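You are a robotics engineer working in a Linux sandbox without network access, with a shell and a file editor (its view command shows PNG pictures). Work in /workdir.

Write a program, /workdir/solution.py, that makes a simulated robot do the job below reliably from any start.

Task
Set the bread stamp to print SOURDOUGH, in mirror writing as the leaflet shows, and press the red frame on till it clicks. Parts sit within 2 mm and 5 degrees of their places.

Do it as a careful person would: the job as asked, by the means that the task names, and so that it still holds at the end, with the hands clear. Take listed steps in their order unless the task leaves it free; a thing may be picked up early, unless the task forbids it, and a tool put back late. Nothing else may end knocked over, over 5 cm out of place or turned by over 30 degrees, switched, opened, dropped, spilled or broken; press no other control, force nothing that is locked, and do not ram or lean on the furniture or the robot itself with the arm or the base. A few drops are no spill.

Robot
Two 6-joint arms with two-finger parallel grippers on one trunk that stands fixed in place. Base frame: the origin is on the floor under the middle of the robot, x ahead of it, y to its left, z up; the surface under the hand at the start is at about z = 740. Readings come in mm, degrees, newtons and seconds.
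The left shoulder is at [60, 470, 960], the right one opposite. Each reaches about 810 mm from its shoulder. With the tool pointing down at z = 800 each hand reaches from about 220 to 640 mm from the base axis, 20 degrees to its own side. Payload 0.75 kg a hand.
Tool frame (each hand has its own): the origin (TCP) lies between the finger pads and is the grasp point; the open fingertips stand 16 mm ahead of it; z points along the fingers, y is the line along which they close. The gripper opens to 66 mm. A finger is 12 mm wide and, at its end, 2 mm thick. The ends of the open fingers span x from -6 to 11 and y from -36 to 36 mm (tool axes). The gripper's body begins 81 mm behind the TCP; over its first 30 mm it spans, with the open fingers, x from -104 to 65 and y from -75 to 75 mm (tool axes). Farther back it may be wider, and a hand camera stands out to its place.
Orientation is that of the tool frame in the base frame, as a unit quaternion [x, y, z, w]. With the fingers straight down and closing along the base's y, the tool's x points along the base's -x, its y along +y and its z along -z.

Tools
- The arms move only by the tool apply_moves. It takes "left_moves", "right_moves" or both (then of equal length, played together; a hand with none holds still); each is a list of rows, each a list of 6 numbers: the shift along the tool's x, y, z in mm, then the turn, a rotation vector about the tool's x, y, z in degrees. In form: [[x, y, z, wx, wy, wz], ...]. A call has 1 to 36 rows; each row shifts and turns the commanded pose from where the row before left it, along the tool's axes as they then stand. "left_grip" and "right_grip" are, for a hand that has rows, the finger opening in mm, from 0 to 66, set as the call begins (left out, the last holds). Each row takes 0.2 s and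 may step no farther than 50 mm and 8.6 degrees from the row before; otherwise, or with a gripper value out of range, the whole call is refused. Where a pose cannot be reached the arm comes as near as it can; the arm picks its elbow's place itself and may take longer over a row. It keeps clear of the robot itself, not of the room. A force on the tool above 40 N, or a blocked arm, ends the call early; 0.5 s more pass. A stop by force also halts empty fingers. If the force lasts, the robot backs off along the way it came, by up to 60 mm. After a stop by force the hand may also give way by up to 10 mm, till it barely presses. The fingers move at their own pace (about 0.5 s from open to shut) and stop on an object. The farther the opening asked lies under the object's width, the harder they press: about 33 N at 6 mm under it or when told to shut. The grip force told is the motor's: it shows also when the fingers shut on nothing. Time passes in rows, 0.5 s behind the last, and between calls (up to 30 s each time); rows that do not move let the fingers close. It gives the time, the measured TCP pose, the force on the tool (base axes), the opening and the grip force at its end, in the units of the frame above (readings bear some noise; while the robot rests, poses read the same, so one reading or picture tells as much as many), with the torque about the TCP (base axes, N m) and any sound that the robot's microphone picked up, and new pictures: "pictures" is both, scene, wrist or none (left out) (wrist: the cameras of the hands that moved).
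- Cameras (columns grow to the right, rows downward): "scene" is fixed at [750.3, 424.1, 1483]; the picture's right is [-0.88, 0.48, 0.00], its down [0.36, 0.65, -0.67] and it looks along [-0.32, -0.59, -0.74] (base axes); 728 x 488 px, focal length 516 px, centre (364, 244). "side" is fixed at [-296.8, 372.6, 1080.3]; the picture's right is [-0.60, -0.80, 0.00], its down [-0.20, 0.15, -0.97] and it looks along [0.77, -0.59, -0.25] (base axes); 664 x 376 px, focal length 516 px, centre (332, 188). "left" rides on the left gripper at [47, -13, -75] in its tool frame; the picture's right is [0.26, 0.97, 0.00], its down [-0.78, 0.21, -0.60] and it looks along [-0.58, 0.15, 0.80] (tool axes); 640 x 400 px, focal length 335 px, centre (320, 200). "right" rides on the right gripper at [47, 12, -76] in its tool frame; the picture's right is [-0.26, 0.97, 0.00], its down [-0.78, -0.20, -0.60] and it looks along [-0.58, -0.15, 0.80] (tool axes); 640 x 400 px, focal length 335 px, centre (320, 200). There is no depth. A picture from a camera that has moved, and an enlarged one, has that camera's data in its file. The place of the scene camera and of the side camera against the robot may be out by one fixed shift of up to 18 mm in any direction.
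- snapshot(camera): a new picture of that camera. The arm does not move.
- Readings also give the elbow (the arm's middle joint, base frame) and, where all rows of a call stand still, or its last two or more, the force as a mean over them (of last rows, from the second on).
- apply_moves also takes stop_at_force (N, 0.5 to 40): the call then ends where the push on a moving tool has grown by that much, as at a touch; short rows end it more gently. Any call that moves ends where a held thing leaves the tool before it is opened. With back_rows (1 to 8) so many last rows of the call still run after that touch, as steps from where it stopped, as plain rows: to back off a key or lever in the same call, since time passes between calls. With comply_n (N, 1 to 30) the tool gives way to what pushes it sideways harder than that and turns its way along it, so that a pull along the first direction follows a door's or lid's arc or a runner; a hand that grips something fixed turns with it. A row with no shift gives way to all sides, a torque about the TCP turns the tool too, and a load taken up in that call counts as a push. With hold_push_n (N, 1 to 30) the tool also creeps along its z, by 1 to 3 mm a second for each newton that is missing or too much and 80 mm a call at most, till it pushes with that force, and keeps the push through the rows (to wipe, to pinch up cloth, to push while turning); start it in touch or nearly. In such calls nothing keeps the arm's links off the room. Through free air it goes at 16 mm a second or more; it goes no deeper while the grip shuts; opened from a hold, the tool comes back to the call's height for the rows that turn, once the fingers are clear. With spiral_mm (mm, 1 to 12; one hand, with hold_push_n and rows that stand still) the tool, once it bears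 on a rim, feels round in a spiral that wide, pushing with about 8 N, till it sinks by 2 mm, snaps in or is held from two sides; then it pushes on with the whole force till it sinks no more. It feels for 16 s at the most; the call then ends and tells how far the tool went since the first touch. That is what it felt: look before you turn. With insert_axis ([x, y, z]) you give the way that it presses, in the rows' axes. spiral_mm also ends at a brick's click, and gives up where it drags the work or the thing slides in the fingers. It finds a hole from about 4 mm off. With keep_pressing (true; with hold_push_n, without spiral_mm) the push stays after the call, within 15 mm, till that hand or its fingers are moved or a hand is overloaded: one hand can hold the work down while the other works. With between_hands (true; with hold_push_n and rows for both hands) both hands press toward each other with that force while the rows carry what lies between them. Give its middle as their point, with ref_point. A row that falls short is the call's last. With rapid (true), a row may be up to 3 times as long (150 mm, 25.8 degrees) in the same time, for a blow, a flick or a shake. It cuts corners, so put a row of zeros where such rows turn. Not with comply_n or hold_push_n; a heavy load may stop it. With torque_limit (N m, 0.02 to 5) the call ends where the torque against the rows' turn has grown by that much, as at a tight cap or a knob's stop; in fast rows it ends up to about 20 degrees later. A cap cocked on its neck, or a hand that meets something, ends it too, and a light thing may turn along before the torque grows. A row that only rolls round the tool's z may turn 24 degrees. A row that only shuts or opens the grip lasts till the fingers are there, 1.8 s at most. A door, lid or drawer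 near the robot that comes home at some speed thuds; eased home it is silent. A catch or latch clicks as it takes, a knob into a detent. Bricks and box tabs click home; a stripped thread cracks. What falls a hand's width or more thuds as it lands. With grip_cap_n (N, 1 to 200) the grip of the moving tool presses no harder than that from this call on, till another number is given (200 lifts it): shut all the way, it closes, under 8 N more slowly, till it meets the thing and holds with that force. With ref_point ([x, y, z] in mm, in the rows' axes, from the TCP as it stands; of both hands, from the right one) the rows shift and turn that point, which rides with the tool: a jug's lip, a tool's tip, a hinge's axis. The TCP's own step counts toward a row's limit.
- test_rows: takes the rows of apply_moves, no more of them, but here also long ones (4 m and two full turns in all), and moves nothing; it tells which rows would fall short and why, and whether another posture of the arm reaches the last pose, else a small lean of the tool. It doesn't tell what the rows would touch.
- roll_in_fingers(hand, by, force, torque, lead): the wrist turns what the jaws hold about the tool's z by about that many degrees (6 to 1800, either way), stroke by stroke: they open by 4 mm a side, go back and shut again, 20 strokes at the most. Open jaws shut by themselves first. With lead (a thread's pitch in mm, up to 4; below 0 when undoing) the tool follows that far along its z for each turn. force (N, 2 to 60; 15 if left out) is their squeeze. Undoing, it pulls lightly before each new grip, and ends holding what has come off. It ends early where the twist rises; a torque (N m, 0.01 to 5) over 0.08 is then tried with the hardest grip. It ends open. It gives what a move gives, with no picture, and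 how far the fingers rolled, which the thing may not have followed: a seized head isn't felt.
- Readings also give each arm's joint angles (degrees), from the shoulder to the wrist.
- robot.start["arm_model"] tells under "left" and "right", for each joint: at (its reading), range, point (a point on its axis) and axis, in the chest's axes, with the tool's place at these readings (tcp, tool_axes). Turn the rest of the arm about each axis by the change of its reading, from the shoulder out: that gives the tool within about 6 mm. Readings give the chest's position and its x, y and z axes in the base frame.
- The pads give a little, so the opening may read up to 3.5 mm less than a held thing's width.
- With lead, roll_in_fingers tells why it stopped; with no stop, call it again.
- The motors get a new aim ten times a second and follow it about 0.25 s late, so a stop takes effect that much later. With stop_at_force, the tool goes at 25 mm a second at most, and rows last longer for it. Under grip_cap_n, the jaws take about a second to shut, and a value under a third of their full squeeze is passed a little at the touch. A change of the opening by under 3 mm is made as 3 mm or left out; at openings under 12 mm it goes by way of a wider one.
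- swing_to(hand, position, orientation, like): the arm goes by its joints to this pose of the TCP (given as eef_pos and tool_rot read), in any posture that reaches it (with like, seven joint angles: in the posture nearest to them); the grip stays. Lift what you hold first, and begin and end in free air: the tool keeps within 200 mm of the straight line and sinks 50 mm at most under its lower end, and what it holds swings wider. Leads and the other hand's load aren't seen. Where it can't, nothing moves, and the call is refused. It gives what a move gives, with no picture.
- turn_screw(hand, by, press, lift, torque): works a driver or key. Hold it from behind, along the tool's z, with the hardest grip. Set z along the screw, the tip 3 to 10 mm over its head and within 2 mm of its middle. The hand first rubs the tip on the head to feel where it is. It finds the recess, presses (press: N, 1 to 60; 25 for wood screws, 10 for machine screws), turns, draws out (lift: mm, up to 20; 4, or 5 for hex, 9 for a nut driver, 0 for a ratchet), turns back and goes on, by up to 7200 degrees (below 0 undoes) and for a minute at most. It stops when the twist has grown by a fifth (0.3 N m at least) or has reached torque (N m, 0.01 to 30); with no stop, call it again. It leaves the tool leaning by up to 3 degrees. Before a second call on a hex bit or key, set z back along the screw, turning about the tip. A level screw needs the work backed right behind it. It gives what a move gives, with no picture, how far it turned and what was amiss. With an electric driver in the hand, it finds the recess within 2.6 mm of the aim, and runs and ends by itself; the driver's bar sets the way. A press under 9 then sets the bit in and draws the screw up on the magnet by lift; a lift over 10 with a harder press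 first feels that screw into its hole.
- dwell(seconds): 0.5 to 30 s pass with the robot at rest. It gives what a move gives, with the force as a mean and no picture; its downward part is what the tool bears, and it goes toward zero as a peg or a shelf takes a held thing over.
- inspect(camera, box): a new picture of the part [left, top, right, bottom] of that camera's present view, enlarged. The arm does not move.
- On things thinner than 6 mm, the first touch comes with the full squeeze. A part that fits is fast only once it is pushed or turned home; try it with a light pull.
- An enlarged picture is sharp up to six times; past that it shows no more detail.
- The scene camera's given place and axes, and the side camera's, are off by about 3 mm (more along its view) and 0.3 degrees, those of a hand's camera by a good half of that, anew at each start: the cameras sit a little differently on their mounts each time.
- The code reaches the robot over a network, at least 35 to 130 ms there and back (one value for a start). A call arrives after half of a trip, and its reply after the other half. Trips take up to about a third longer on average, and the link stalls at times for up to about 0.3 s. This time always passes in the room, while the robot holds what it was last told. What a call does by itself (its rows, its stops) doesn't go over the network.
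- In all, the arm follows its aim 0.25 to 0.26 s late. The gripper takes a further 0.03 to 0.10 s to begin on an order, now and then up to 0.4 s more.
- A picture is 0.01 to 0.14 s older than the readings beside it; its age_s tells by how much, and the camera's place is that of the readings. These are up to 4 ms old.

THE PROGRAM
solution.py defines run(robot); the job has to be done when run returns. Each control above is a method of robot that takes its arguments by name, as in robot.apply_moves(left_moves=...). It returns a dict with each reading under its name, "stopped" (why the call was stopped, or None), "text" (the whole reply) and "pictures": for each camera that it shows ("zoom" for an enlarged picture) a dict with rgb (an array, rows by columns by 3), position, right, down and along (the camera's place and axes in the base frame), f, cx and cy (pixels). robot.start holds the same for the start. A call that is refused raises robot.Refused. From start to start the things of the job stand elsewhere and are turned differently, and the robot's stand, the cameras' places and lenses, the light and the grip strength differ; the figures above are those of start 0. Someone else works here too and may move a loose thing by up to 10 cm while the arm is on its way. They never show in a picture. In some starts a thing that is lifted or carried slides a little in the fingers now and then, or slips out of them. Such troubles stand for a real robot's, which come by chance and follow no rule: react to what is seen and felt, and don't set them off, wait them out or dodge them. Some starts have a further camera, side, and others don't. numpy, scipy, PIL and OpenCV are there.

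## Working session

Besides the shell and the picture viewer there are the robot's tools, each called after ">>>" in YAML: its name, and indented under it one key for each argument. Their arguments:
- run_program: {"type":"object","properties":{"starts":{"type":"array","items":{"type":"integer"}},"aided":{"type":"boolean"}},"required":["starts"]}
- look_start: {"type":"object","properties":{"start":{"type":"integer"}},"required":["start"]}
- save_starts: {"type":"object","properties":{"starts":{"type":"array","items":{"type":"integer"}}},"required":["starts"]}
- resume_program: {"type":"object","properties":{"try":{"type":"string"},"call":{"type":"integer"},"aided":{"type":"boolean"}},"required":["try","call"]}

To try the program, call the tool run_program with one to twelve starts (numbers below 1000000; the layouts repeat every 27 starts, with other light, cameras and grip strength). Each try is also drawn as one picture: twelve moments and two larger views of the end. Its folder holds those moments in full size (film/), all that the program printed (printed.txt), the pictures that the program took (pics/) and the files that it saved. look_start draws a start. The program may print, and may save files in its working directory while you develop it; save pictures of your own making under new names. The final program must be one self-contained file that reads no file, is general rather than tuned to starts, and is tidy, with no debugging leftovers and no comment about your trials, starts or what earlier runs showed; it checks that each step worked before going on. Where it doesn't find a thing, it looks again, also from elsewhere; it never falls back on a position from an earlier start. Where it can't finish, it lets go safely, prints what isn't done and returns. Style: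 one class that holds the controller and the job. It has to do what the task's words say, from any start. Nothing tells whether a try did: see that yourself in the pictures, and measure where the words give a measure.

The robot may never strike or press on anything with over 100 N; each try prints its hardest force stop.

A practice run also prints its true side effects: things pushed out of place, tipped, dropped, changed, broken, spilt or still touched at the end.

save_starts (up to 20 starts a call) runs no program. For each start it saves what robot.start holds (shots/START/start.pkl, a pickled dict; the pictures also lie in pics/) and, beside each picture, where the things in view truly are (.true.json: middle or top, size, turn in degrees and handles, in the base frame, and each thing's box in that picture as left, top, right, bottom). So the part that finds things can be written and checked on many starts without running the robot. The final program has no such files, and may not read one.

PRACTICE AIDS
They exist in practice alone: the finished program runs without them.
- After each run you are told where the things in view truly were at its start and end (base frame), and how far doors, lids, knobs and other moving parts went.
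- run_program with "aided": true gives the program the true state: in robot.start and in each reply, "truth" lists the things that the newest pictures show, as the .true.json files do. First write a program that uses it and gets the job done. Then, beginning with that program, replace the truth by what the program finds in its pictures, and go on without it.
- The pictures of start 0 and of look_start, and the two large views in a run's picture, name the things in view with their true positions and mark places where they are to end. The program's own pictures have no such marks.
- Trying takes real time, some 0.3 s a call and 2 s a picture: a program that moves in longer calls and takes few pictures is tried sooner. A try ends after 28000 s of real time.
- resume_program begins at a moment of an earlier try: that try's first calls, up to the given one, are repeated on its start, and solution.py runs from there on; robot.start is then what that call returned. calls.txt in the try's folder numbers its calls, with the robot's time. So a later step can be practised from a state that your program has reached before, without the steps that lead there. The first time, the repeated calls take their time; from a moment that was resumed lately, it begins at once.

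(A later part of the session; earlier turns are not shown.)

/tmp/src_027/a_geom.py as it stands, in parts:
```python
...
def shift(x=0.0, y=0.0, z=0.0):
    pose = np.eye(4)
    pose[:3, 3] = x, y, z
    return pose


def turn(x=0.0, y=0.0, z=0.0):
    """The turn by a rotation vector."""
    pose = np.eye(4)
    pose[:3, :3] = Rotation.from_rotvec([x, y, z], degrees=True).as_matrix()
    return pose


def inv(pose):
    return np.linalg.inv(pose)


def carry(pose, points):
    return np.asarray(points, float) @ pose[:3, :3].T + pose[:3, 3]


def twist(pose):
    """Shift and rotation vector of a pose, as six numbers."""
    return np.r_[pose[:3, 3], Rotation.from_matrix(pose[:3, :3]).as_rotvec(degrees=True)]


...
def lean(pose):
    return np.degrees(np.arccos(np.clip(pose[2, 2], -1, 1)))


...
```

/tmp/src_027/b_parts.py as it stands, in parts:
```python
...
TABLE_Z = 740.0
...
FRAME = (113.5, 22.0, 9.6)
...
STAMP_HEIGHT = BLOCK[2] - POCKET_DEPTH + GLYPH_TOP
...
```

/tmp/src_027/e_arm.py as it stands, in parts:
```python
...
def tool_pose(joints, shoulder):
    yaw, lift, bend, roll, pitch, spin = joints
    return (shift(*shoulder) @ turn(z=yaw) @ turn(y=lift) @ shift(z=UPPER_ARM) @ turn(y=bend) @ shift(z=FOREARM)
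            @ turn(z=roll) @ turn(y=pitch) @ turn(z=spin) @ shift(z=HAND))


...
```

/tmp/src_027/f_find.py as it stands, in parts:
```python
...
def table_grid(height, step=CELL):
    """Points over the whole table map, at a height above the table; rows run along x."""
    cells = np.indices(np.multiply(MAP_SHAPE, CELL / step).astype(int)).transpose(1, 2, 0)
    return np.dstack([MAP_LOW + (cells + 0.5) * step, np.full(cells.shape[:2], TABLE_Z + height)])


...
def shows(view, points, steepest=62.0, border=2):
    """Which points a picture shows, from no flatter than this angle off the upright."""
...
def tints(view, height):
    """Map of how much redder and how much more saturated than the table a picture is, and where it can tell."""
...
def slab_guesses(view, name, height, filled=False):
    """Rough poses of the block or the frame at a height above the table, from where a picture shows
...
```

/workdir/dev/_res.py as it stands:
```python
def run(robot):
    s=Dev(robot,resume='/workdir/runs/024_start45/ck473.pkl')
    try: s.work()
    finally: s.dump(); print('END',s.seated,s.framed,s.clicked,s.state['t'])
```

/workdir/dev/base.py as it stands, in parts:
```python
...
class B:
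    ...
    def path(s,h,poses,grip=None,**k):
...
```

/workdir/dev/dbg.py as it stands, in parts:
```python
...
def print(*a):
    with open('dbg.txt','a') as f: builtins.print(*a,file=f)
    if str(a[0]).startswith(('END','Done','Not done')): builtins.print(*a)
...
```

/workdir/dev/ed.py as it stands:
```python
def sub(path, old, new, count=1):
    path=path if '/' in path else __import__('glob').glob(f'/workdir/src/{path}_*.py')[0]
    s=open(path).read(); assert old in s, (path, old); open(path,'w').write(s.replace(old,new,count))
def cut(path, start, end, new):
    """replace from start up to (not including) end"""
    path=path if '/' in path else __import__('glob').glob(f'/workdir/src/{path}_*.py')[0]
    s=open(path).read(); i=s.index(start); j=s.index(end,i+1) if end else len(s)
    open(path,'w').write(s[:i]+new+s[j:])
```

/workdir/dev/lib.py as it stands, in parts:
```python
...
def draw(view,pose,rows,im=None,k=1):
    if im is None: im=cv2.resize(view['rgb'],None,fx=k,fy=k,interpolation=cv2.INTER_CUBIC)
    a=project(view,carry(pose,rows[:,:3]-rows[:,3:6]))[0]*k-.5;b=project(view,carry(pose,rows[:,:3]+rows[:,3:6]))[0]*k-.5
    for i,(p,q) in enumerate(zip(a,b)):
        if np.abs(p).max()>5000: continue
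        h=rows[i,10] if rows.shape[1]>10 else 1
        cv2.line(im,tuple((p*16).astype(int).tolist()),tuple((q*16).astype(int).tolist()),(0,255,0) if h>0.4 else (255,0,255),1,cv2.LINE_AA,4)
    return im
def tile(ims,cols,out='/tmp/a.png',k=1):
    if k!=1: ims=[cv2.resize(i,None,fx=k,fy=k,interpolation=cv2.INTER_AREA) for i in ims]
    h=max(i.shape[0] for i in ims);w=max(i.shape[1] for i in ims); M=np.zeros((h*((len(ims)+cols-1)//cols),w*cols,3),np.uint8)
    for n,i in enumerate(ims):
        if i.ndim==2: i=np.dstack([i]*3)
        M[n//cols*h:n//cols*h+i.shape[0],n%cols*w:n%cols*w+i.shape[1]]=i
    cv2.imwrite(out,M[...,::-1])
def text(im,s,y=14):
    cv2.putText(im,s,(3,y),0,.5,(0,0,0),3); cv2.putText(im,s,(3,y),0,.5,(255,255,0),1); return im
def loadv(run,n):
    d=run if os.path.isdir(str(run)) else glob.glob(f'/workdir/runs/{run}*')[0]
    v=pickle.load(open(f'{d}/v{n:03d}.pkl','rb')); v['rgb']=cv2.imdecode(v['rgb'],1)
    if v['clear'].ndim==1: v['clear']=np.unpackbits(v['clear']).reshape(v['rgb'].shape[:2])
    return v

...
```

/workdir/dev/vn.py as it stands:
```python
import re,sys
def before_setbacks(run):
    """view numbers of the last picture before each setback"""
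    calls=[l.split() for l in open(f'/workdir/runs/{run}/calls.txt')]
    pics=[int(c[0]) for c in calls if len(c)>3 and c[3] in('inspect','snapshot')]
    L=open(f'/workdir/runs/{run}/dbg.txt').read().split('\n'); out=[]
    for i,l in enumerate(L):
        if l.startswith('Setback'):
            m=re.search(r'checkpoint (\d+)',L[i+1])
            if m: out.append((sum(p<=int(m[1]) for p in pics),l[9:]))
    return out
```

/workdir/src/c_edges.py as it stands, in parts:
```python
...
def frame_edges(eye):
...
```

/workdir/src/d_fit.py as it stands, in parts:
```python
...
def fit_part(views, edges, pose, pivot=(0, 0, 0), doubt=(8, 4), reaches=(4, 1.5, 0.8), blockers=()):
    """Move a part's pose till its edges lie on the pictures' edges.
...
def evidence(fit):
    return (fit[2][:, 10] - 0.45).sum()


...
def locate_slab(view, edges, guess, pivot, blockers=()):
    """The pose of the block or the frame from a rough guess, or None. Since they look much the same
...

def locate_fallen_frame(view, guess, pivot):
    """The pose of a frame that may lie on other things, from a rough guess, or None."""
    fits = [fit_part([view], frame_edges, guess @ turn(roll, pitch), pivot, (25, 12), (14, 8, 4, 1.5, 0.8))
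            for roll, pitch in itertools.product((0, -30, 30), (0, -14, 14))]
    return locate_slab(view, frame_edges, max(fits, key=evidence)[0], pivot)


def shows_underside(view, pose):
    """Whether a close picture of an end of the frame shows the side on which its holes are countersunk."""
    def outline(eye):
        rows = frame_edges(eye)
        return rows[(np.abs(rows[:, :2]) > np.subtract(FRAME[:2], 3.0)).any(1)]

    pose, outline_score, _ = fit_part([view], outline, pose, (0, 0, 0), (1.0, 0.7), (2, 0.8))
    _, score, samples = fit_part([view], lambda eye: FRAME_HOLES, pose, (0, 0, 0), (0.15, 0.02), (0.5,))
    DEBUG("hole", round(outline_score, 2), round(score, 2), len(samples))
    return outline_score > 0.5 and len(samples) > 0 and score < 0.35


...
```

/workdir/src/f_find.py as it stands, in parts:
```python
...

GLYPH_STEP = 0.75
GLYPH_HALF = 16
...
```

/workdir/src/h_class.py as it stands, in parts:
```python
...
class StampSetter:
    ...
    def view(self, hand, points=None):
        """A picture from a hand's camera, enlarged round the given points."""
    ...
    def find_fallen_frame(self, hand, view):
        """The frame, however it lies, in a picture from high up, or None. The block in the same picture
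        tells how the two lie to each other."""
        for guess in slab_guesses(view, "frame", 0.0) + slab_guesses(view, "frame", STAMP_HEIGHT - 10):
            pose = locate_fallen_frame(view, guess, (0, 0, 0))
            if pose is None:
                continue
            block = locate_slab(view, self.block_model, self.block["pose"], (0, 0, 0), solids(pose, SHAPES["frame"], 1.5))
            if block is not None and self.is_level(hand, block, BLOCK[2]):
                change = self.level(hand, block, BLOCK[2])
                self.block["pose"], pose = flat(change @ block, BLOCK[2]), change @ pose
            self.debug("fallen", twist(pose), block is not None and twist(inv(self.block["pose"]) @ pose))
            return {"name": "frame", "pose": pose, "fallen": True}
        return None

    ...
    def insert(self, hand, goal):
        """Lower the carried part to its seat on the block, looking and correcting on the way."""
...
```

```bash
cd /workdir && awk '/checkpoint 409 /{p=1} /checkpoint 428/{p=0} p' runs/029_start61/dbg.txt | cut -c1-150; echo; awk '/checkpoint 400 /{p=1} /checkpoint 419/{p=0} p' runs/029_start66/dbg.txt | cut -c1-190; python3 - <<'EOF'
import pickle,numpy as np
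exec(open('/workdir/dev/lib.py').read())
for run,t0 in (('029_start61',428),('029_start66',419)):
    ck=pickle.load(open(f'/workdir/runs/{run}/ck{t0}.pkl','rb')); print(ck['missing'] and twist(ck['missing']['pose']), ck['rise'], {h:twist(t)[3:] for h,t in ck['tip'].items()})
    L=[l for l in pickle.load(open(f'/workdir/runs/{run}/log.pkl','rb')) if l[1]<=ck['state']['t']+.01][-7:]
    for l in L: print(l[0],l[1],'q',l[6].round(),'pos',tool_pose(l[6],ck['shoulder'][l[0]])[:3,3].round(),l[9])
EOF
```

```text
      checkpoint 409 step
TAKE right frame [ 372. -304.] -60 spin 90 tilt 38 x 104 q [ 16.  62.  67.  -7.  91. -13.] cpu 80.8
   t=570.7 #411 r n=17 err [ 0.54  1.23 -2.01] q [ 0.11  0.4  -0.38  0.02 -0.04  0.19] F [-1.0, 0.5, 1.2]
       pitch [61, 101] 0.86
   t=574.9 #413 r n=10 err [ 1.74  0.18 -0.3 ] q [-0.03  0.05 -0.24 -0.03 -0.2   0.02] F [-7.8, -2.7, 3.2]
   t=577.0 #415 r n=5 err [ 0.73  0.76 -0.79] q [-0.02  0.07 -0.1   0.19 -0.22 -0.13] F [-6.9, -2.7, 3.0]
   t=580.1 #417 r n=3 err [1.8 0.7 1.2] q [-0.03 -0.1  -0.29  0.1  -0.02 -0.01] F [9.6, 2.6, -5.5]
   width 18.3
   t=587.1 #419 r n=25 err [-0.44 -1.1  -0.43] q [-0.2  -0.    0.01  0.17 -0.07  0.02] F [-8.6, -2.9, 3.7]
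      v156 frame in hand 0.72
      v156 load moved [-1.72  0.03  0.03  0.23 -0.62  0.55]
   t=588.7 #421 r n=3 err [ 1.04  0.22 -0.21] q [-0.12 -0.15 -0.02  0.15 -0.44 -0.07] F [3.0, 0.0, 2.3]
   t=590.5 #422 r n=4 err [0.9  0.27 1.  ] q [ 0.04 -0.13 -0.01 -0.14 -0.03  0.32] F [-7.2, -1.5, 6.9]
   t=591.6 #423 r n=1 err [0.1 0.  0. ] q [-0.05  0.03 -0.13  0.17  0.07 -0.05] F [1.2, 0.6, -2.0]
   t=595.3 #425 r n=7 err [1.41 1.41 1.  ] q [ 0.   -0.27 -0.14  0.28 -0.31  0.21] F [8.0, 2.3, -5.5]
   t=601.1 #427 r n=17 err [-0.8   0.58  2.47] q [ 0.06 -0.49  0.43 -0.02 -0.05  0.02] F [2.2, 0.2, 3.6]
   t=605.6 #428 r n=18 err [-0.3   0.7   1.34] q [-0.01 -0.27  0.23  0.24 -0.09 -0.02] F [-0.7, 0.6, -6.9]

      checkpoint 400 step
TAKE right frame [ 492. -376.] 0 spin 90 tilt 38 x -104 q [ 32.  46. 101. -33.  55. -34.] cpu 78.6
   t=605.1 #402 r n=16 err [ 0.35 -0.13  0.1 ] q [-0.13 -0.1   0.05  0.15 -0.19  0.23] F [0.2, 0.6, 3.0]
       pitch [71, 113] 0.86
   t=608.8 #404 r n=7 err [1.4  4.19 1.73] q [ 0.3  -0.33 -0.25  0.31 -0.19 -0.26] F [-2.9, -1.7, 4.1]
       pitch [36, 51] 0.88
   t=611.0 #406 r n=2 err [ 0.39  2.46 -0.81] q [ 0.3   0.05  0.01 -0.12 -0.41  0.18] F [5.9, 6.1, -6.2]
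   t=612.8 #407 r n=4 err [-0.37 -0.02 -0.45] q [-0.04  0.11 -0.1   0.22  0.1  -0.08] F [-4.7, -3.2, 4.0]
   t=615.7 #409 r n=3 err [0.4 0.5 0.6] q [-0.09 -0.18 -0.02  0.23 -0.13  0.31] F [7.0, 3.7, -6.8]
   width 18.2
   t=621.3 #411 r n=19 err [ 0.97  0.27 -1.92] q [ 0.    0.28 -0.34 -0.34 -0.17 -0.15] F [-4.0, -6.3, 3.7]
      v145 frame in hand 0.78
      v145 load moved [ 1.77  0.2  -1.2   0.67  0.14 -0.48]
   t=623.0 #413 r n=3 err [2.67 2.24 6.17] q [-0.14 -0.36 -0.34  0.33  0.25 -0.04] F [2.5, 0.3, 6.7]
   t=625.1 #414 r n=6 err [ 4.51  5.87 20.15] q [-0.21 -1.57 -0.24  1.11  0.9   0.18] F [-6.8, -11.0, 19.9]
   t=626.3 #415 r n=1 err [ 0.  -0.1  0.5] q [-0.03 -0.   -0.17 -0.35  0.19  0.15] F [-4.3, -4.4, 0.3]
   t=630.0 #417 r n=7 err [ 0.17 -0.06  0.5 ] q [-0.02 -0.03 -0.09 -0.17  0.08 -0.26] F [8.1, 8.6, -6.6]
HEARD 419 [] stopped in row 18 (right hand): the force on the tool passed its limit at 40 N (the readings are from after the stop); the commanded pose is now the measured one {}
Setback: the right arm was stopped: stopped in row 18 (right hand): the force on the tool passed its limit at 40 N (the readings are from after the stop); the commanded pose is now the measu
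[ 564.   -518.    762.      0.    129.48  125.04] {'left': np.float64(-3.6445312182340786), 'right': np.float64(-3.2568249527084845)} {'left': array([ 1.47, -0.6 , -0.02]), 'right': array([-2.13, -4.7 , -0.11])}
right 587.1 q [ 17.  51.  88. -50.  75. 135.] pos [ 460. -500.  807.] 18.3
right 588.7 q [ 17.  54.  89. -52.  72. 138.] pos [ 460. -500.  781.] 18.3
right 590.5 q [ 18.  55.  89. -52.  70. 141.] pos [ 459. -500.  768.] 18.3
right 591.6 q [ 17.  55.  89. -52.  70. 140.] pos [ 459. -500.  767.] 18.3
right 595.3 q [ 20.  48.  89. -49.  76. 136.] pos [ 461. -479.  824.] 31.2
right 601.1 q [ -9.  57.  59.   1.  68. 140.] pos [ 563. -545.  793.] 0.0
right 605.6 q [ -6.  52.  58.   2.  74. 143.] pos [ 564. -517.  846.] 0.0
[385.   123.05 762.    89.69  24.03  23.21] {'left': np.float64(2.270784684800333), 'right': np.float64(6.668443963425261)} {'left': array([-2.68, -2.38,  0.03]), 'right': array([-3.61,  1.42, -0.01])}
right 612.8 q [ 34.  46. 102. -36.  57. -29.] pos [ 382. -374.  752.] 32.2
right 615.7 q [ 34.  41. 103. -35.  60. -31.] pos [ 383. -374.  782.] 18.2
right 621.3 q [  50.   62.   69.   75.   53. -123.] pos [305.  55. 795.] 18.2
right 623.0 q [  50.   64.   69.   77.   51. -126.] pos [306.  55. 777.] 18.2
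right 625.1 q [  50.   65.   69.   80.   52. -130.] pos [307.  59. 776.] 18.5
right 626.3 q [  49.   65.   69.   80.   52. -129.] pos [307.  59. 776.] 18.5
right 630.0 q [  47.   57.   73.   75.   55. -125.] pos [318.  41. 832.] 31.4
```

```bash
cd /workdir && cat > dev/t23.py <<'EOF'
exec(open('/workdir/dev/lib.py').read())
def DEBUG(*a): pass
def fallen_fit(view, guess, pivot):
    middle=shift(z=FRAME[2]/2)
    fits = [fit_part([view], frame_edges, guess @ middle @ turn(roll, pitch) @ inv(middle), pivot, (25, 12), (14, 8, 4, 1.5, 0.8))
            for roll, pitch in [*itertools.product((0, -30, 30), (0, -14, 14)),(60,0),(-60,0),(90,0),(-90,0)]]
    return max(fits, key=evidence)
ims=[]
for run,ns in (('029_start61',range(157,183)),('029_start66',range(146,175))):
  for n in ns:
    v=loadv(run,n)
    if v['f']>400: continue
    gs=slab_guesses(v,'frame',0.)+slab_guesses(v,'frame',19.)+slab_guesses(v,'frame',38.)
    if not gs:
        r,_,sh=tints(v,20.); print(run,n,'no guess; red cells',((r>.55)&sh).sum()); continue
    f=max((fallen_fit(v,g,(0,0,0)) for g in gs),key=evidence)
    p=locate_slab(v,frame_edges,f[0],(0,0,0))
    print(run,n,len(gs),f[0][:3,3].round(),round(lean(f[0])),round(f[1],2),round(evidence(f)),p is not None)
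    ims.append(text(draw(v,f[0],f[2]),str(n)))
tile(ims[:12],4,k=.55)
EOF
time python3 dev/t23.py
```

```text
029_start61 157 1 [ 583. -494.  754.] 89 0.81 78 True
029_start61 159 no guess; red cells 325
029_start61 161 4 [ 558. -490.  770.] 84 0.73 65 False
029_start61 163 5 [ 585. -493.  758.] 81 0.84 88 False
029_start61 164 no guess; red cells 375
029_start61 167 5 [ 576. -491.  757.] 81 0.85 87 True
029_start61 168 no guess; red cells 23
029_start61 170 no guess; red cells 75
029_start61 171 no guess; red cells 30
029_start61 172 no guess; red cells 90
029_start61 173 no guess; red cells 0
029_start61 175 6 [ 599. -481.  754.] 83 0.86 89 True
029_start61 176 no guess; red cells 15
029_start61 177 no guess; red cells 34
029_start61 178 no guess; red cells 0
029_start61 180 1 [ 547. -504.  751.] 89 0.79 49 False
029_start66 146 no guess; red cells 284
029_start66 147 no guess; red cells 80
029_start66 149 no guess; red cells 154
029_start66 151 no guess; red cells 132
029_start66 153 no guess; red cells 120
029_start66 154 no guess; red cells 86
029_start66 156 no guess; red cells 23
029_start66 159 no guess; red cells 0
029_start66 160 no guess; red cells 64
029_start66 162 no guess; red cells 215
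029_start66 163 no guess; red cells 0
029_start66 164 no guess; red cells 32
029_start66 167 no guess; red cells 35
029_start66 169 no guess; red cells 10
029_start66 170 no guess; red cells 0
029_start66 173 no guess; red cells 246
real	1m42.973s
user	1m41.061s
sys	0m1.980s
```

View /tmp/a.png

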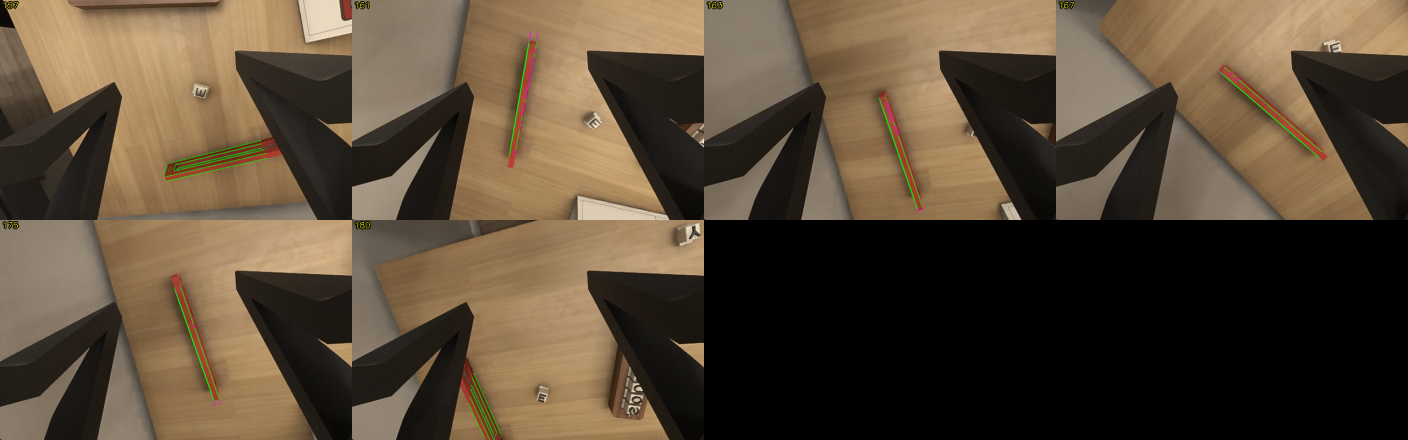

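```bash
cd /workdir && cat > /tmp/p4.py <<'EOF'
exec(open('/workdir/dev/ed.py').read())
cut('d','def locate_fallen_frame(','def shows_underside(','''def locate_fallen_frame(view, guess, pivot):
    """The pose of a frame that may lie on other things or stand on its edge, from a rough guess, or None.
    The side that faces the camera counts as its top."""
    middle = shift(z=FRAME[2] / 2)
    leans = [*itertools.product((0, -30, 30), (0, -14, 14)), *itertools.product((-90, -60, 60, 90), [0])]
    starts = [guess @ middle @ turn(roll, pitch) @ inv(middle) for roll, pitch in leans]
    fits = [fit_part([view], frame_edges, start, pivot, (25, 12), (14, 8, 4, 1.5, 0.8))
            for start in starts if carry(inv(start), view["position"])[2] > 0]
    return locate_slab(view, frame_edges, max(fits, key=evidence)[0], pivot)


''')
sub('f','GLYPH_STEP = 0.75','''def red_bars(view):
    """Level poses along whatever long red things a picture shows."""
    redness, _, shown = tints(view, FRAME[1])
    red = shown & (redness > 0.55)
    labels, count = ndimage.label(ndimage.binary_dilation(red, iterations=2))
    bars = [cv2.minAreaRect(np.float32(table_grid(0.0)[red & (labels == k + 1), :2])) for k in range(count)]
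    return [shift(*middle, TABLE_Z + FRAME[1] - FRAME[2] / 2) @ turn(z=angle + 90 * np.argmax(sides))
            for middle, sides, angle in bars if max(sides) > 1.2 * FRAME[0]]


GLYPH_STEP = 0.75''')
sub('h','slab_guesses(view, "frame", 0.0) + slab_guesses(view, "frame", STAMP_HEIGHT - 10)','red_bars(view)')
EOF
python3 /tmp/p4.py && cat > dev/t23.py <<'EOF'
exec(open('/workdir/dev/lib.py').read())
import re
from multiprocessing import Pool
def DEBUG(*a): DEBUG.last=a
def job(a):
    run,n=a; v=loadv(run,n)
    if v['f']>400: return None
    gs=red_bars(v); r,_,sh=tints(v,20.); red=((r>.55)&sh).sum()
    if not gs: return (run,n,red,None,None,None) if red>100 else None
    ps=[locate_fallen_frame(v,g,(0,0,0)) for g in gs]; p=next((p for p in ps if p is not None),None)
    im=draw(v,p,frame_edges(carry(inv(p),v['position']))) if p is not None else v['rgb']
    return run,n,red,p,DEBUG.last,text(im,f'{run[-2:]} {n} {p is not None}')
jobs=[('029_start61',n) for n in range(157,183)]+[('029_start66',n) for n in range(146,175)]
for f in sorted(glob.glob('/workdir/runs/029*/dbg.txt')):
    for m in re.finditer(r'v(\d+) fallen',open(f).read()):
        n=int(m[1]); run=f.split('/')[-2]
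        while loadv(run,n)['f']>400: n-=1
        if (run,n) not in jobs: jobs.append((run,n))
if __name__=='__main__':
  with Pool(4) as P: R=[r for r in P.map(job,jobs) if r]
  for run,n,red,p,d,im in R: print(run[-2:],n,red,None if p is None else (p[:3,3].round(),round(lean(p))),d and d[1:])
  tile([r[5] for r in R if r[5] is not None][:40],5,k=.45)
EOF
nproc; time OMP_NUM_THREADS=1 OPENBLAS_NUM_THREADS=1 python3 dev/t23.py | sed 's/array//; s/np.float64//'
```

```text
2
61 157 347 (([ 584., -493.,  757.]), 89) ([57, 78], (0.81))
61 159 325 (([ 578., -497.,  761.]), 91) ([17, 33], (0.6))
61 161 155 None ([57, 58], (0.72))
61 163 203 None ([8, 10], (0.5))
61 164 375 (([ 571., -501.,  767.]), 92) ([19, 47], (0.66))
61 167 202 (([ 594., -489.,  763.]), 81) ([15, 89], (0.87))
61 175 195 None ([14, 17], (0.53))
61 180 249 None ([54, 54], (0.81))
66 146 284 (([370., 132., 769.]), 91) ([33, 48], (0.7))
66 149 154 None ([-5, -4], (0.43))
66 151 132 None ([66, 69], (0.83))
66 153 120 (([365., 135., 775.]), 82) ([55, 62], (0.73))
66 162 215 None None
66 173 246 (([366., 133., 747.]), 92) ([69, 90], (0.82))
59 147 311 (([ 413., -285.,  733.]), 2) ([87, 124], (0.93))
59 158 358 (([ 439., -459.,  744.]), 3) ([61, 112], (0.92))
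59 164 332 (([322., -77., 750.]), 2) ([59, 105], (0.84))
60 139 282 (([ 499., -257.,  736.]), 2) ([75, 121], (0.89))
60 147 194 (([388., -88., 748.]), 2) ([73, 120], (0.89))
60 158 203 (([ 311., -275.,  751.]), 2) ([66, 108], (0.88))
61 146 384 (([ 451., -252.,  738.]), 2) ([84, 116], (0.88))
61 234 251 None None
62 139 351 (([ 366., -121.,  738.]), 3) ([96, 141], (0.97))
62 145 299 (([ 519., -319.,  744.]), 3) ([71, 115], (0.94))
63 220 177 (([375., -46., 741.]), 2) ([69, 110], (0.92))
63 231 314 (([551., 147., 739.]), 6) ([68, 117], (0.93))
63 239 238 (([635.,  -1., 735.]), 7) ([48, 71], (0.87))
63 252 296 (([ 421., -513.,  742.]), 7) ([79, 123], (0.9))
64 149 175 (([ 565., -133.,  721.]), 3) ([94, 142], (0.96))
64 156 344 (([ 528., -320.,  757.]), 4) ([66, 115], (0.93))
65 139 106 (([ 391., -159.,  740.]), 2) ([94, 127], (0.95))
65 148 448 (([ 499., -234.,  770.]), 17) ([1, 2], (0.46))
66 135 273 (([ 488., -357.,  732.]), 3) ([16, 20], (0.56))
66 221 445 (([374., 133., 768.]), 90) ([75, 103], (0.84))
66 266 162 None ([73, 77], (0.78))
66 310 162 (([368., 139., 772.]), 82) ([69, 78], (0.8))
67 142 159 (([ 376., -145.,  738.]), 3) ([76, 121], (0.9))
67 147 354 (([ 473., -111.,  790.]), 2) ([58, 105], (0.89))
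68 142 307 (([ 546., -204.,  739.]), 0) ([11, 12], (0.51))
68 148 328 (([ 552., -392.,  741.]), 5) ([90, 113], (0.91))
real	1m6.853s
user	2m7.267s
sys	0m0.796s
```

View /tmp/a.png

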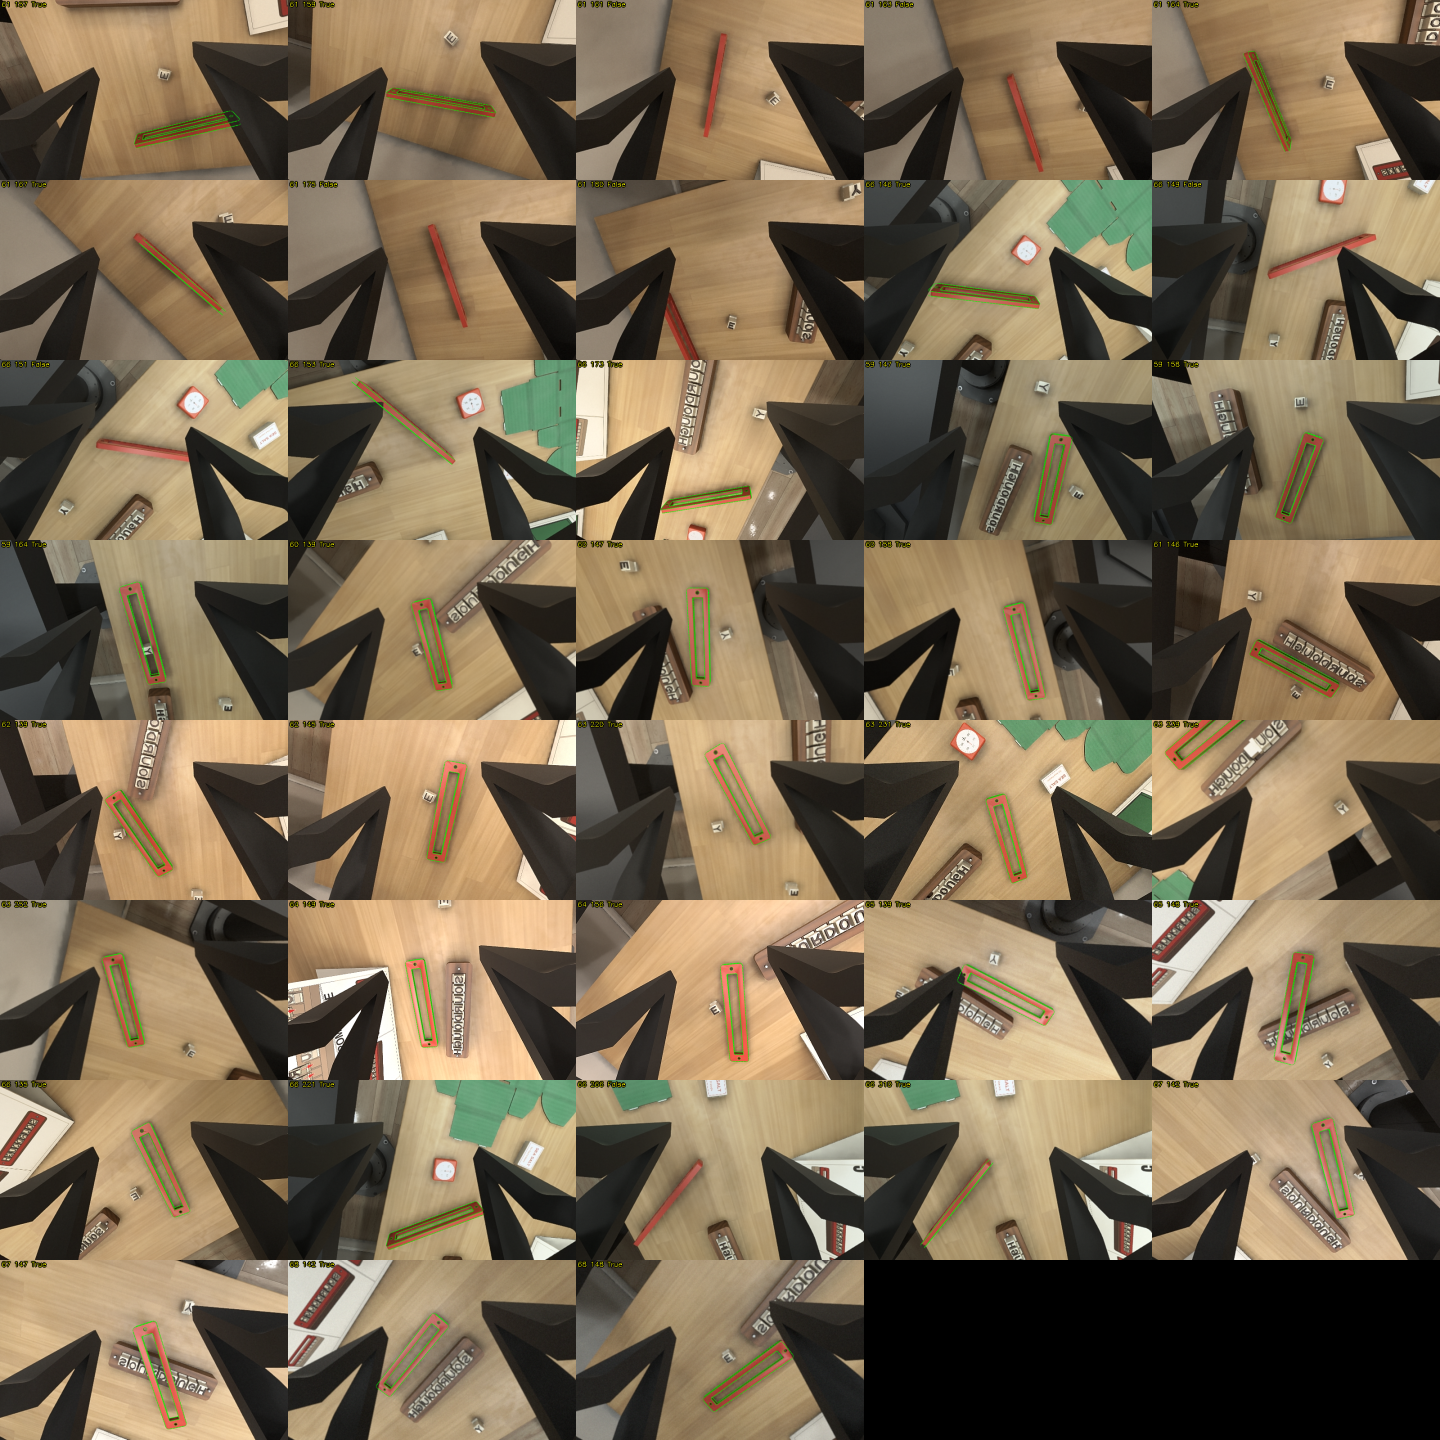

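```bash
cd /workdir && python3 dev/brief.py 029_start63 | cut -c1-330 | head -34; python3 -c "
import sys; sys.path.insert(0,'dev')
from vn import *
print(before_setbacks('029_start63'))"
```

```text
===== 029_start63
 p108/66 p74/71 p60/32
#54 R S [405. -31.] 118 s180 t-0 x 0 w17.8 p-14/-15 p0/0 p0/0
Setback: the block is not where it was p67/52 F11
#84 R S [ 300. -160.] 0 s-0 t10 x 2 w17.8 p19/2 v46 (4.5,-4.0,27.0) (0.2,0.2,17.8) (0.2,0.3,4.6) (0.5,-0.2,0.4) s0.87
#111 R O [376. 27.] 52 s-0 t-15 x -3 w17.8 p70/16 v56 (-5.9,4.1,27.3) (-1.6,-1.9,18.6) (-1.2,-0.2,10.5) (-0.4,-0.3,10.5) (1.2,-0.9,6.9)W (-0.1,0.6,1.2) s0.70
#140 R U [ 332. -322.] 50 s-0 t20 x 4 w17.8 p109/34 v67 (5.3,-3.7,26.8) (2.1,1.0,15.5) (1.4,-0.9,8.6) (0.9,-0.0,9.5) (-0.7,1.7,6.9) (0.3,1.4,11.2 r2,-2,0) (1.2,-0.8,10.9) (0.0,0.7,11.4 r2,-2,0) (0.4,1.1,3.8 r2,-1,0) (0.2,1.4,0.3 r2,-1,0) s0.78
#179 R R [ 381. -189.] 72 s-0 t25 x 5 w17.8 p136/47 v83 (1.0,0.8,17.0) (0.2,-0.2,2.4) (-0.4,0.3,0.7) s0.85
#206 R D [399. -83.] -118 s90 t-0 x -0 w15.9
#222 R D [420. -40.] 180 s180 t-30 x 6 w17.8 p107/24 v96 (9.0,0.6,27.1)
Setback: the block cannot be made out p140/67
#251 R D [ 372. -160.] 120 s-0 t30 x 5 w17.8 p10/8 p72/46 v106 (-3.1,-1.3,18.4) (-4.5,-0.3,15.0) (-5.3,-2.9,9.9) (-3.5,-3.7,15.6) (-3.4,-1.9,13.3) (-3.0,-2.3,12.3 r1,-3,0) (-2.7,-2.0,11.0 r2,-3,0) (-2.2,-2.0,10.6 r2,-4,0) (-1.2,-2.1,10.6 r3,-5,1) (0.8,-1.1,11.0 r3,-5,1) (0.4,0.7,6.2 r4,-5,-0)W (-0.1,1.4,0.7 r2,-5,0)
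Setback: the block cannot be made out p55/14 p70/-8 p34/-59 p51/5 p111/7
#346 L O [498. 170.] 85 s-0 t30 x 5 w17.8 p58/33 v154 (5.6,4.5,25.9) (2.5,0.6,15.5) (1.5,0.0,10.9) (-0.8,-0.6,10.3) (-0.7,-1.0,5.6) (-0.8,-1.4,3.1)W (-0.5,-1.3,2.1 r-1,3,-0)W (-0.6,-1.3,2.1 r-1,3,-0)W (-0.6,-1.3,2.3 r-1,3,-0)
Setback: the O would not go into its place
#392 L O [420. 8.] 180 s180 t-30 x 6 w17.8 LM[-2.96 0.03 0.47 0.2 0.49 0.5 ] p27/14 p51/34 v170 (0.9,1.3,16.1) (0.5,-0.1,8.1)W (1.2,1.1,7.1)W (-0.3,0.4,0.5)
Setback: the block cannot be made out p133/57
#429 L U [574. 104.] -36 s-0 t-20 x -4 w17.8 LM[-0.58 -0.44 -3.42 0.06 1.96 0.28] p76/29 v183 (-1.4,-0.6,15.9) (-2.1,-1.1,8.0) (-0.2,-0.1,12.0) (0.0,-0.3,2.4) (-0.0,-0.2,0.6) s0.63
#459 R G [ 379. -412.] 129 s-90 t7 x -0 w15.9
#477 L G [420. -16.] 0 s-0 t-25 x -5 w17.8 p122/54 v197 (-2.1,0.0,15.6) (-0.5,0.5,10.3) (0.2,-0.3,3.7) (-0.1,-0.3,0.6 r-1,2,-0) s0.68
#507 R H [ 286. -254.] 25 s-0 t7 x 1 w17.8 F10
#525 L H [420. -16.] -90 s-0 t-20 x -4 w17.8 p124/32 v210 (0.4,-0.3,16.9) (0.8,0.8,6.9)W (0.1,0.0,1.1) s0.80
#552 R frame [ 589. -247.] -94 s180 t-25 x 20 p87/67 w42.9
       hole 0.94 0.89 8
DROP mode 1 [331. -57. 823.   1.  -2. 104.]
Setback: dropped on purpose
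Setback: the frame is not in the fingers p111/70 p111/58
      v222 fallen [378.16 -47.11 740.62   1.96   0.93 -74.83] [  24.41 -138.78  -29.38    0.61    1.93   19.09]
#574 R frame [378. -47.] -75 s180 t-25 x 5 p62/42 w42.9
       hole 0.92 0.22 8
Setback: the frame is upside down F10
#592 L frame [396. -64.] -90 s-90 t38 x -104 p110/72 w18.1 F20 p113/65 p195/95
      v231 fallen [563.98 158.96 741.28   5.11  -1.01 -31.39] [-179.5    48.81  -28.72    4.48    2.97   58.06]
#616 L frame [564. 159.] -31 s-0 t-7 x -19 p139/94 w42.9 LM[ 8.79 -1.35 -2.98 -0.2 4.47 -0.11] F10
[(39, 'the block is not where it was'), (98, 'the block cannot be made out'), (121, 'the block cannot be made out'), (164, 'the O would not go into its place'), (177, 'the block cannot be made out'), (219, 'dropped on purpose'), (219, 'the frame is not in the fingers'), (226, 'the frame is upside down'), (238, 'dropped on purpose'), (238, 'the frame is not in the fingers'), (247, 'the frame is upside down'), (260, 'the block is not where it was')]
```

```bash
cd /workdir && ls && ls src dev runs | head -120 && wc -l src/*.py && cat dev/mk.sh dev/res.sh dev/drop.py
```

```text
dev
pics
runs
shots
solution.py
src
start0
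dev:
_res.py
ba1.py
ba2.py
base.py
brief.py
cal.py
dbg.py
drop.py
e1.py
e10.py
e2.py
e3.py
e4.py
e5.py
e6.py
e7.py
e8.py
e9.py
ed.py
fake.py
fing.py
full.py
gridv.py
keep
kin.py
late.sh
lay.py
lib.py
mk.sh
mont.py
plot.py
res.sh
show.py
t1.py
t10.py
t11.py
t12.py
t13.py
t14.py
t15.py
t16.py
t17.py
t18.py
t19.py
t2.py
t20.py
t21.py
t22.py
t23.py
t3.py
t4.py
t5.py
t6.py
t7.py
t8.py
t9.py
vis0.py
vn.py
x1.py

runs:
002_start1
004_start0
005_start0
006_start0
006_start3
007_start3
008_start3
009_start3
010_start0
011_start0
012_start0
012_start22
012_start8
013_start0
013_start8
014_start0
014_start8
015_start0
015_start8
016_start0
016_start8
017_start8
018_start8
019_start8
020_start8
021_start1
021_start2
021_start4
021_start5
022_start10
022_start11
022_start32
022_start6
022_start7
022_start9
023_start6
024_start39
024_start40
024_start41
024_start42
024_start43
024_start44
024_start45
024_start46
025_start42
026_start42
027_start47
027_start48
027_start49
027_start50
027_start51
027_start52
027_start53
027_start54
027_start55
027_start56
027_start57
027_start58
   82 src/a_geom.py
   50 src/b_parts.py
  223 src/c_edges.py
  167 src/d_fit.py
   90 src/e_arm.py
  170 src/f_find.py
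  111 src/g_plan.py
  767 src/h_class.py
 1660 total
cd /workdir; cat src/*.py dev/dbg.py dev/$1.py > solution.py; python3 -c "import solution"
# res.sh <run> <call>
printf "def run(robot):\n    s=Dev(robot,resume='/workdir/runs/$1/ck%03d.pkl')\n    try: s.work()\n    finally: s.dump(); print('END',s.seated,s.framed,s.clicked,s.state['t'])\n" $2 > /workdir/dev/_res.py
sh /workdir/dev/mk.sh _res
class Dropper(Dev):
    """practice only: lets the frame fall on purpose"""
    drops=0; most=2; rng=None
    def insert(s,hand,goal):
        if s.load['name']=='frame' and s.drops<s.most:
            if s.rng is None: s.rng=np.random.default_rng(int(abs(s.state['t'])*10))
            r=s.rng; s.drops+=1; mode=r.choice(3,p=[.5,.3,.2]) if s.spares else 0
            for _ in range(300):
                if mode==0: p=shift(*r.uniform(-35,35,2))@shift(*s.block['pose'][:2,3],TABLE_Z+r.uniform(75,100))@turn(z=heading(goal)+r.uniform(-60,60))
                elif mode==1: p=shift(*r.uniform(-40,40,2))@shift(*s.spares[r.integers(len(s.spares))]['pose'][:2,3],TABLE_Z+r.uniform(75,100))@turn(z=r.uniform(0,360))
                else: p=shift(r.uniform(350,520),r.uniform(-400,100),TABLE_Z+110)@turn(z=r.uniform(0,360))@turn(x=r.choice([-45,45]))
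                p=p@turn(*r.uniform(-8,8,2)); t=p@inv(s.load['grip'])
                if strain(t,s.shoulder[hand])<.6 and carry(p,BOXES['frame'][0])[:,0].min()>270 and s.headroom(hand,t)>5: break
            s.travel(hand,t); print('DROP mode',mode,twist(p).round())
            s.set_grip(hand,62); s.set_grip(hand,0); raise RuntimeError('dropped on purpose')
        super().insert(hand,goal)
def run(robot):
    s=Dropper(robot)
    try: s.work()
    finally: s.dump(); print('END',s.seated,s.framed,s.clicked,s.state['t'])
```

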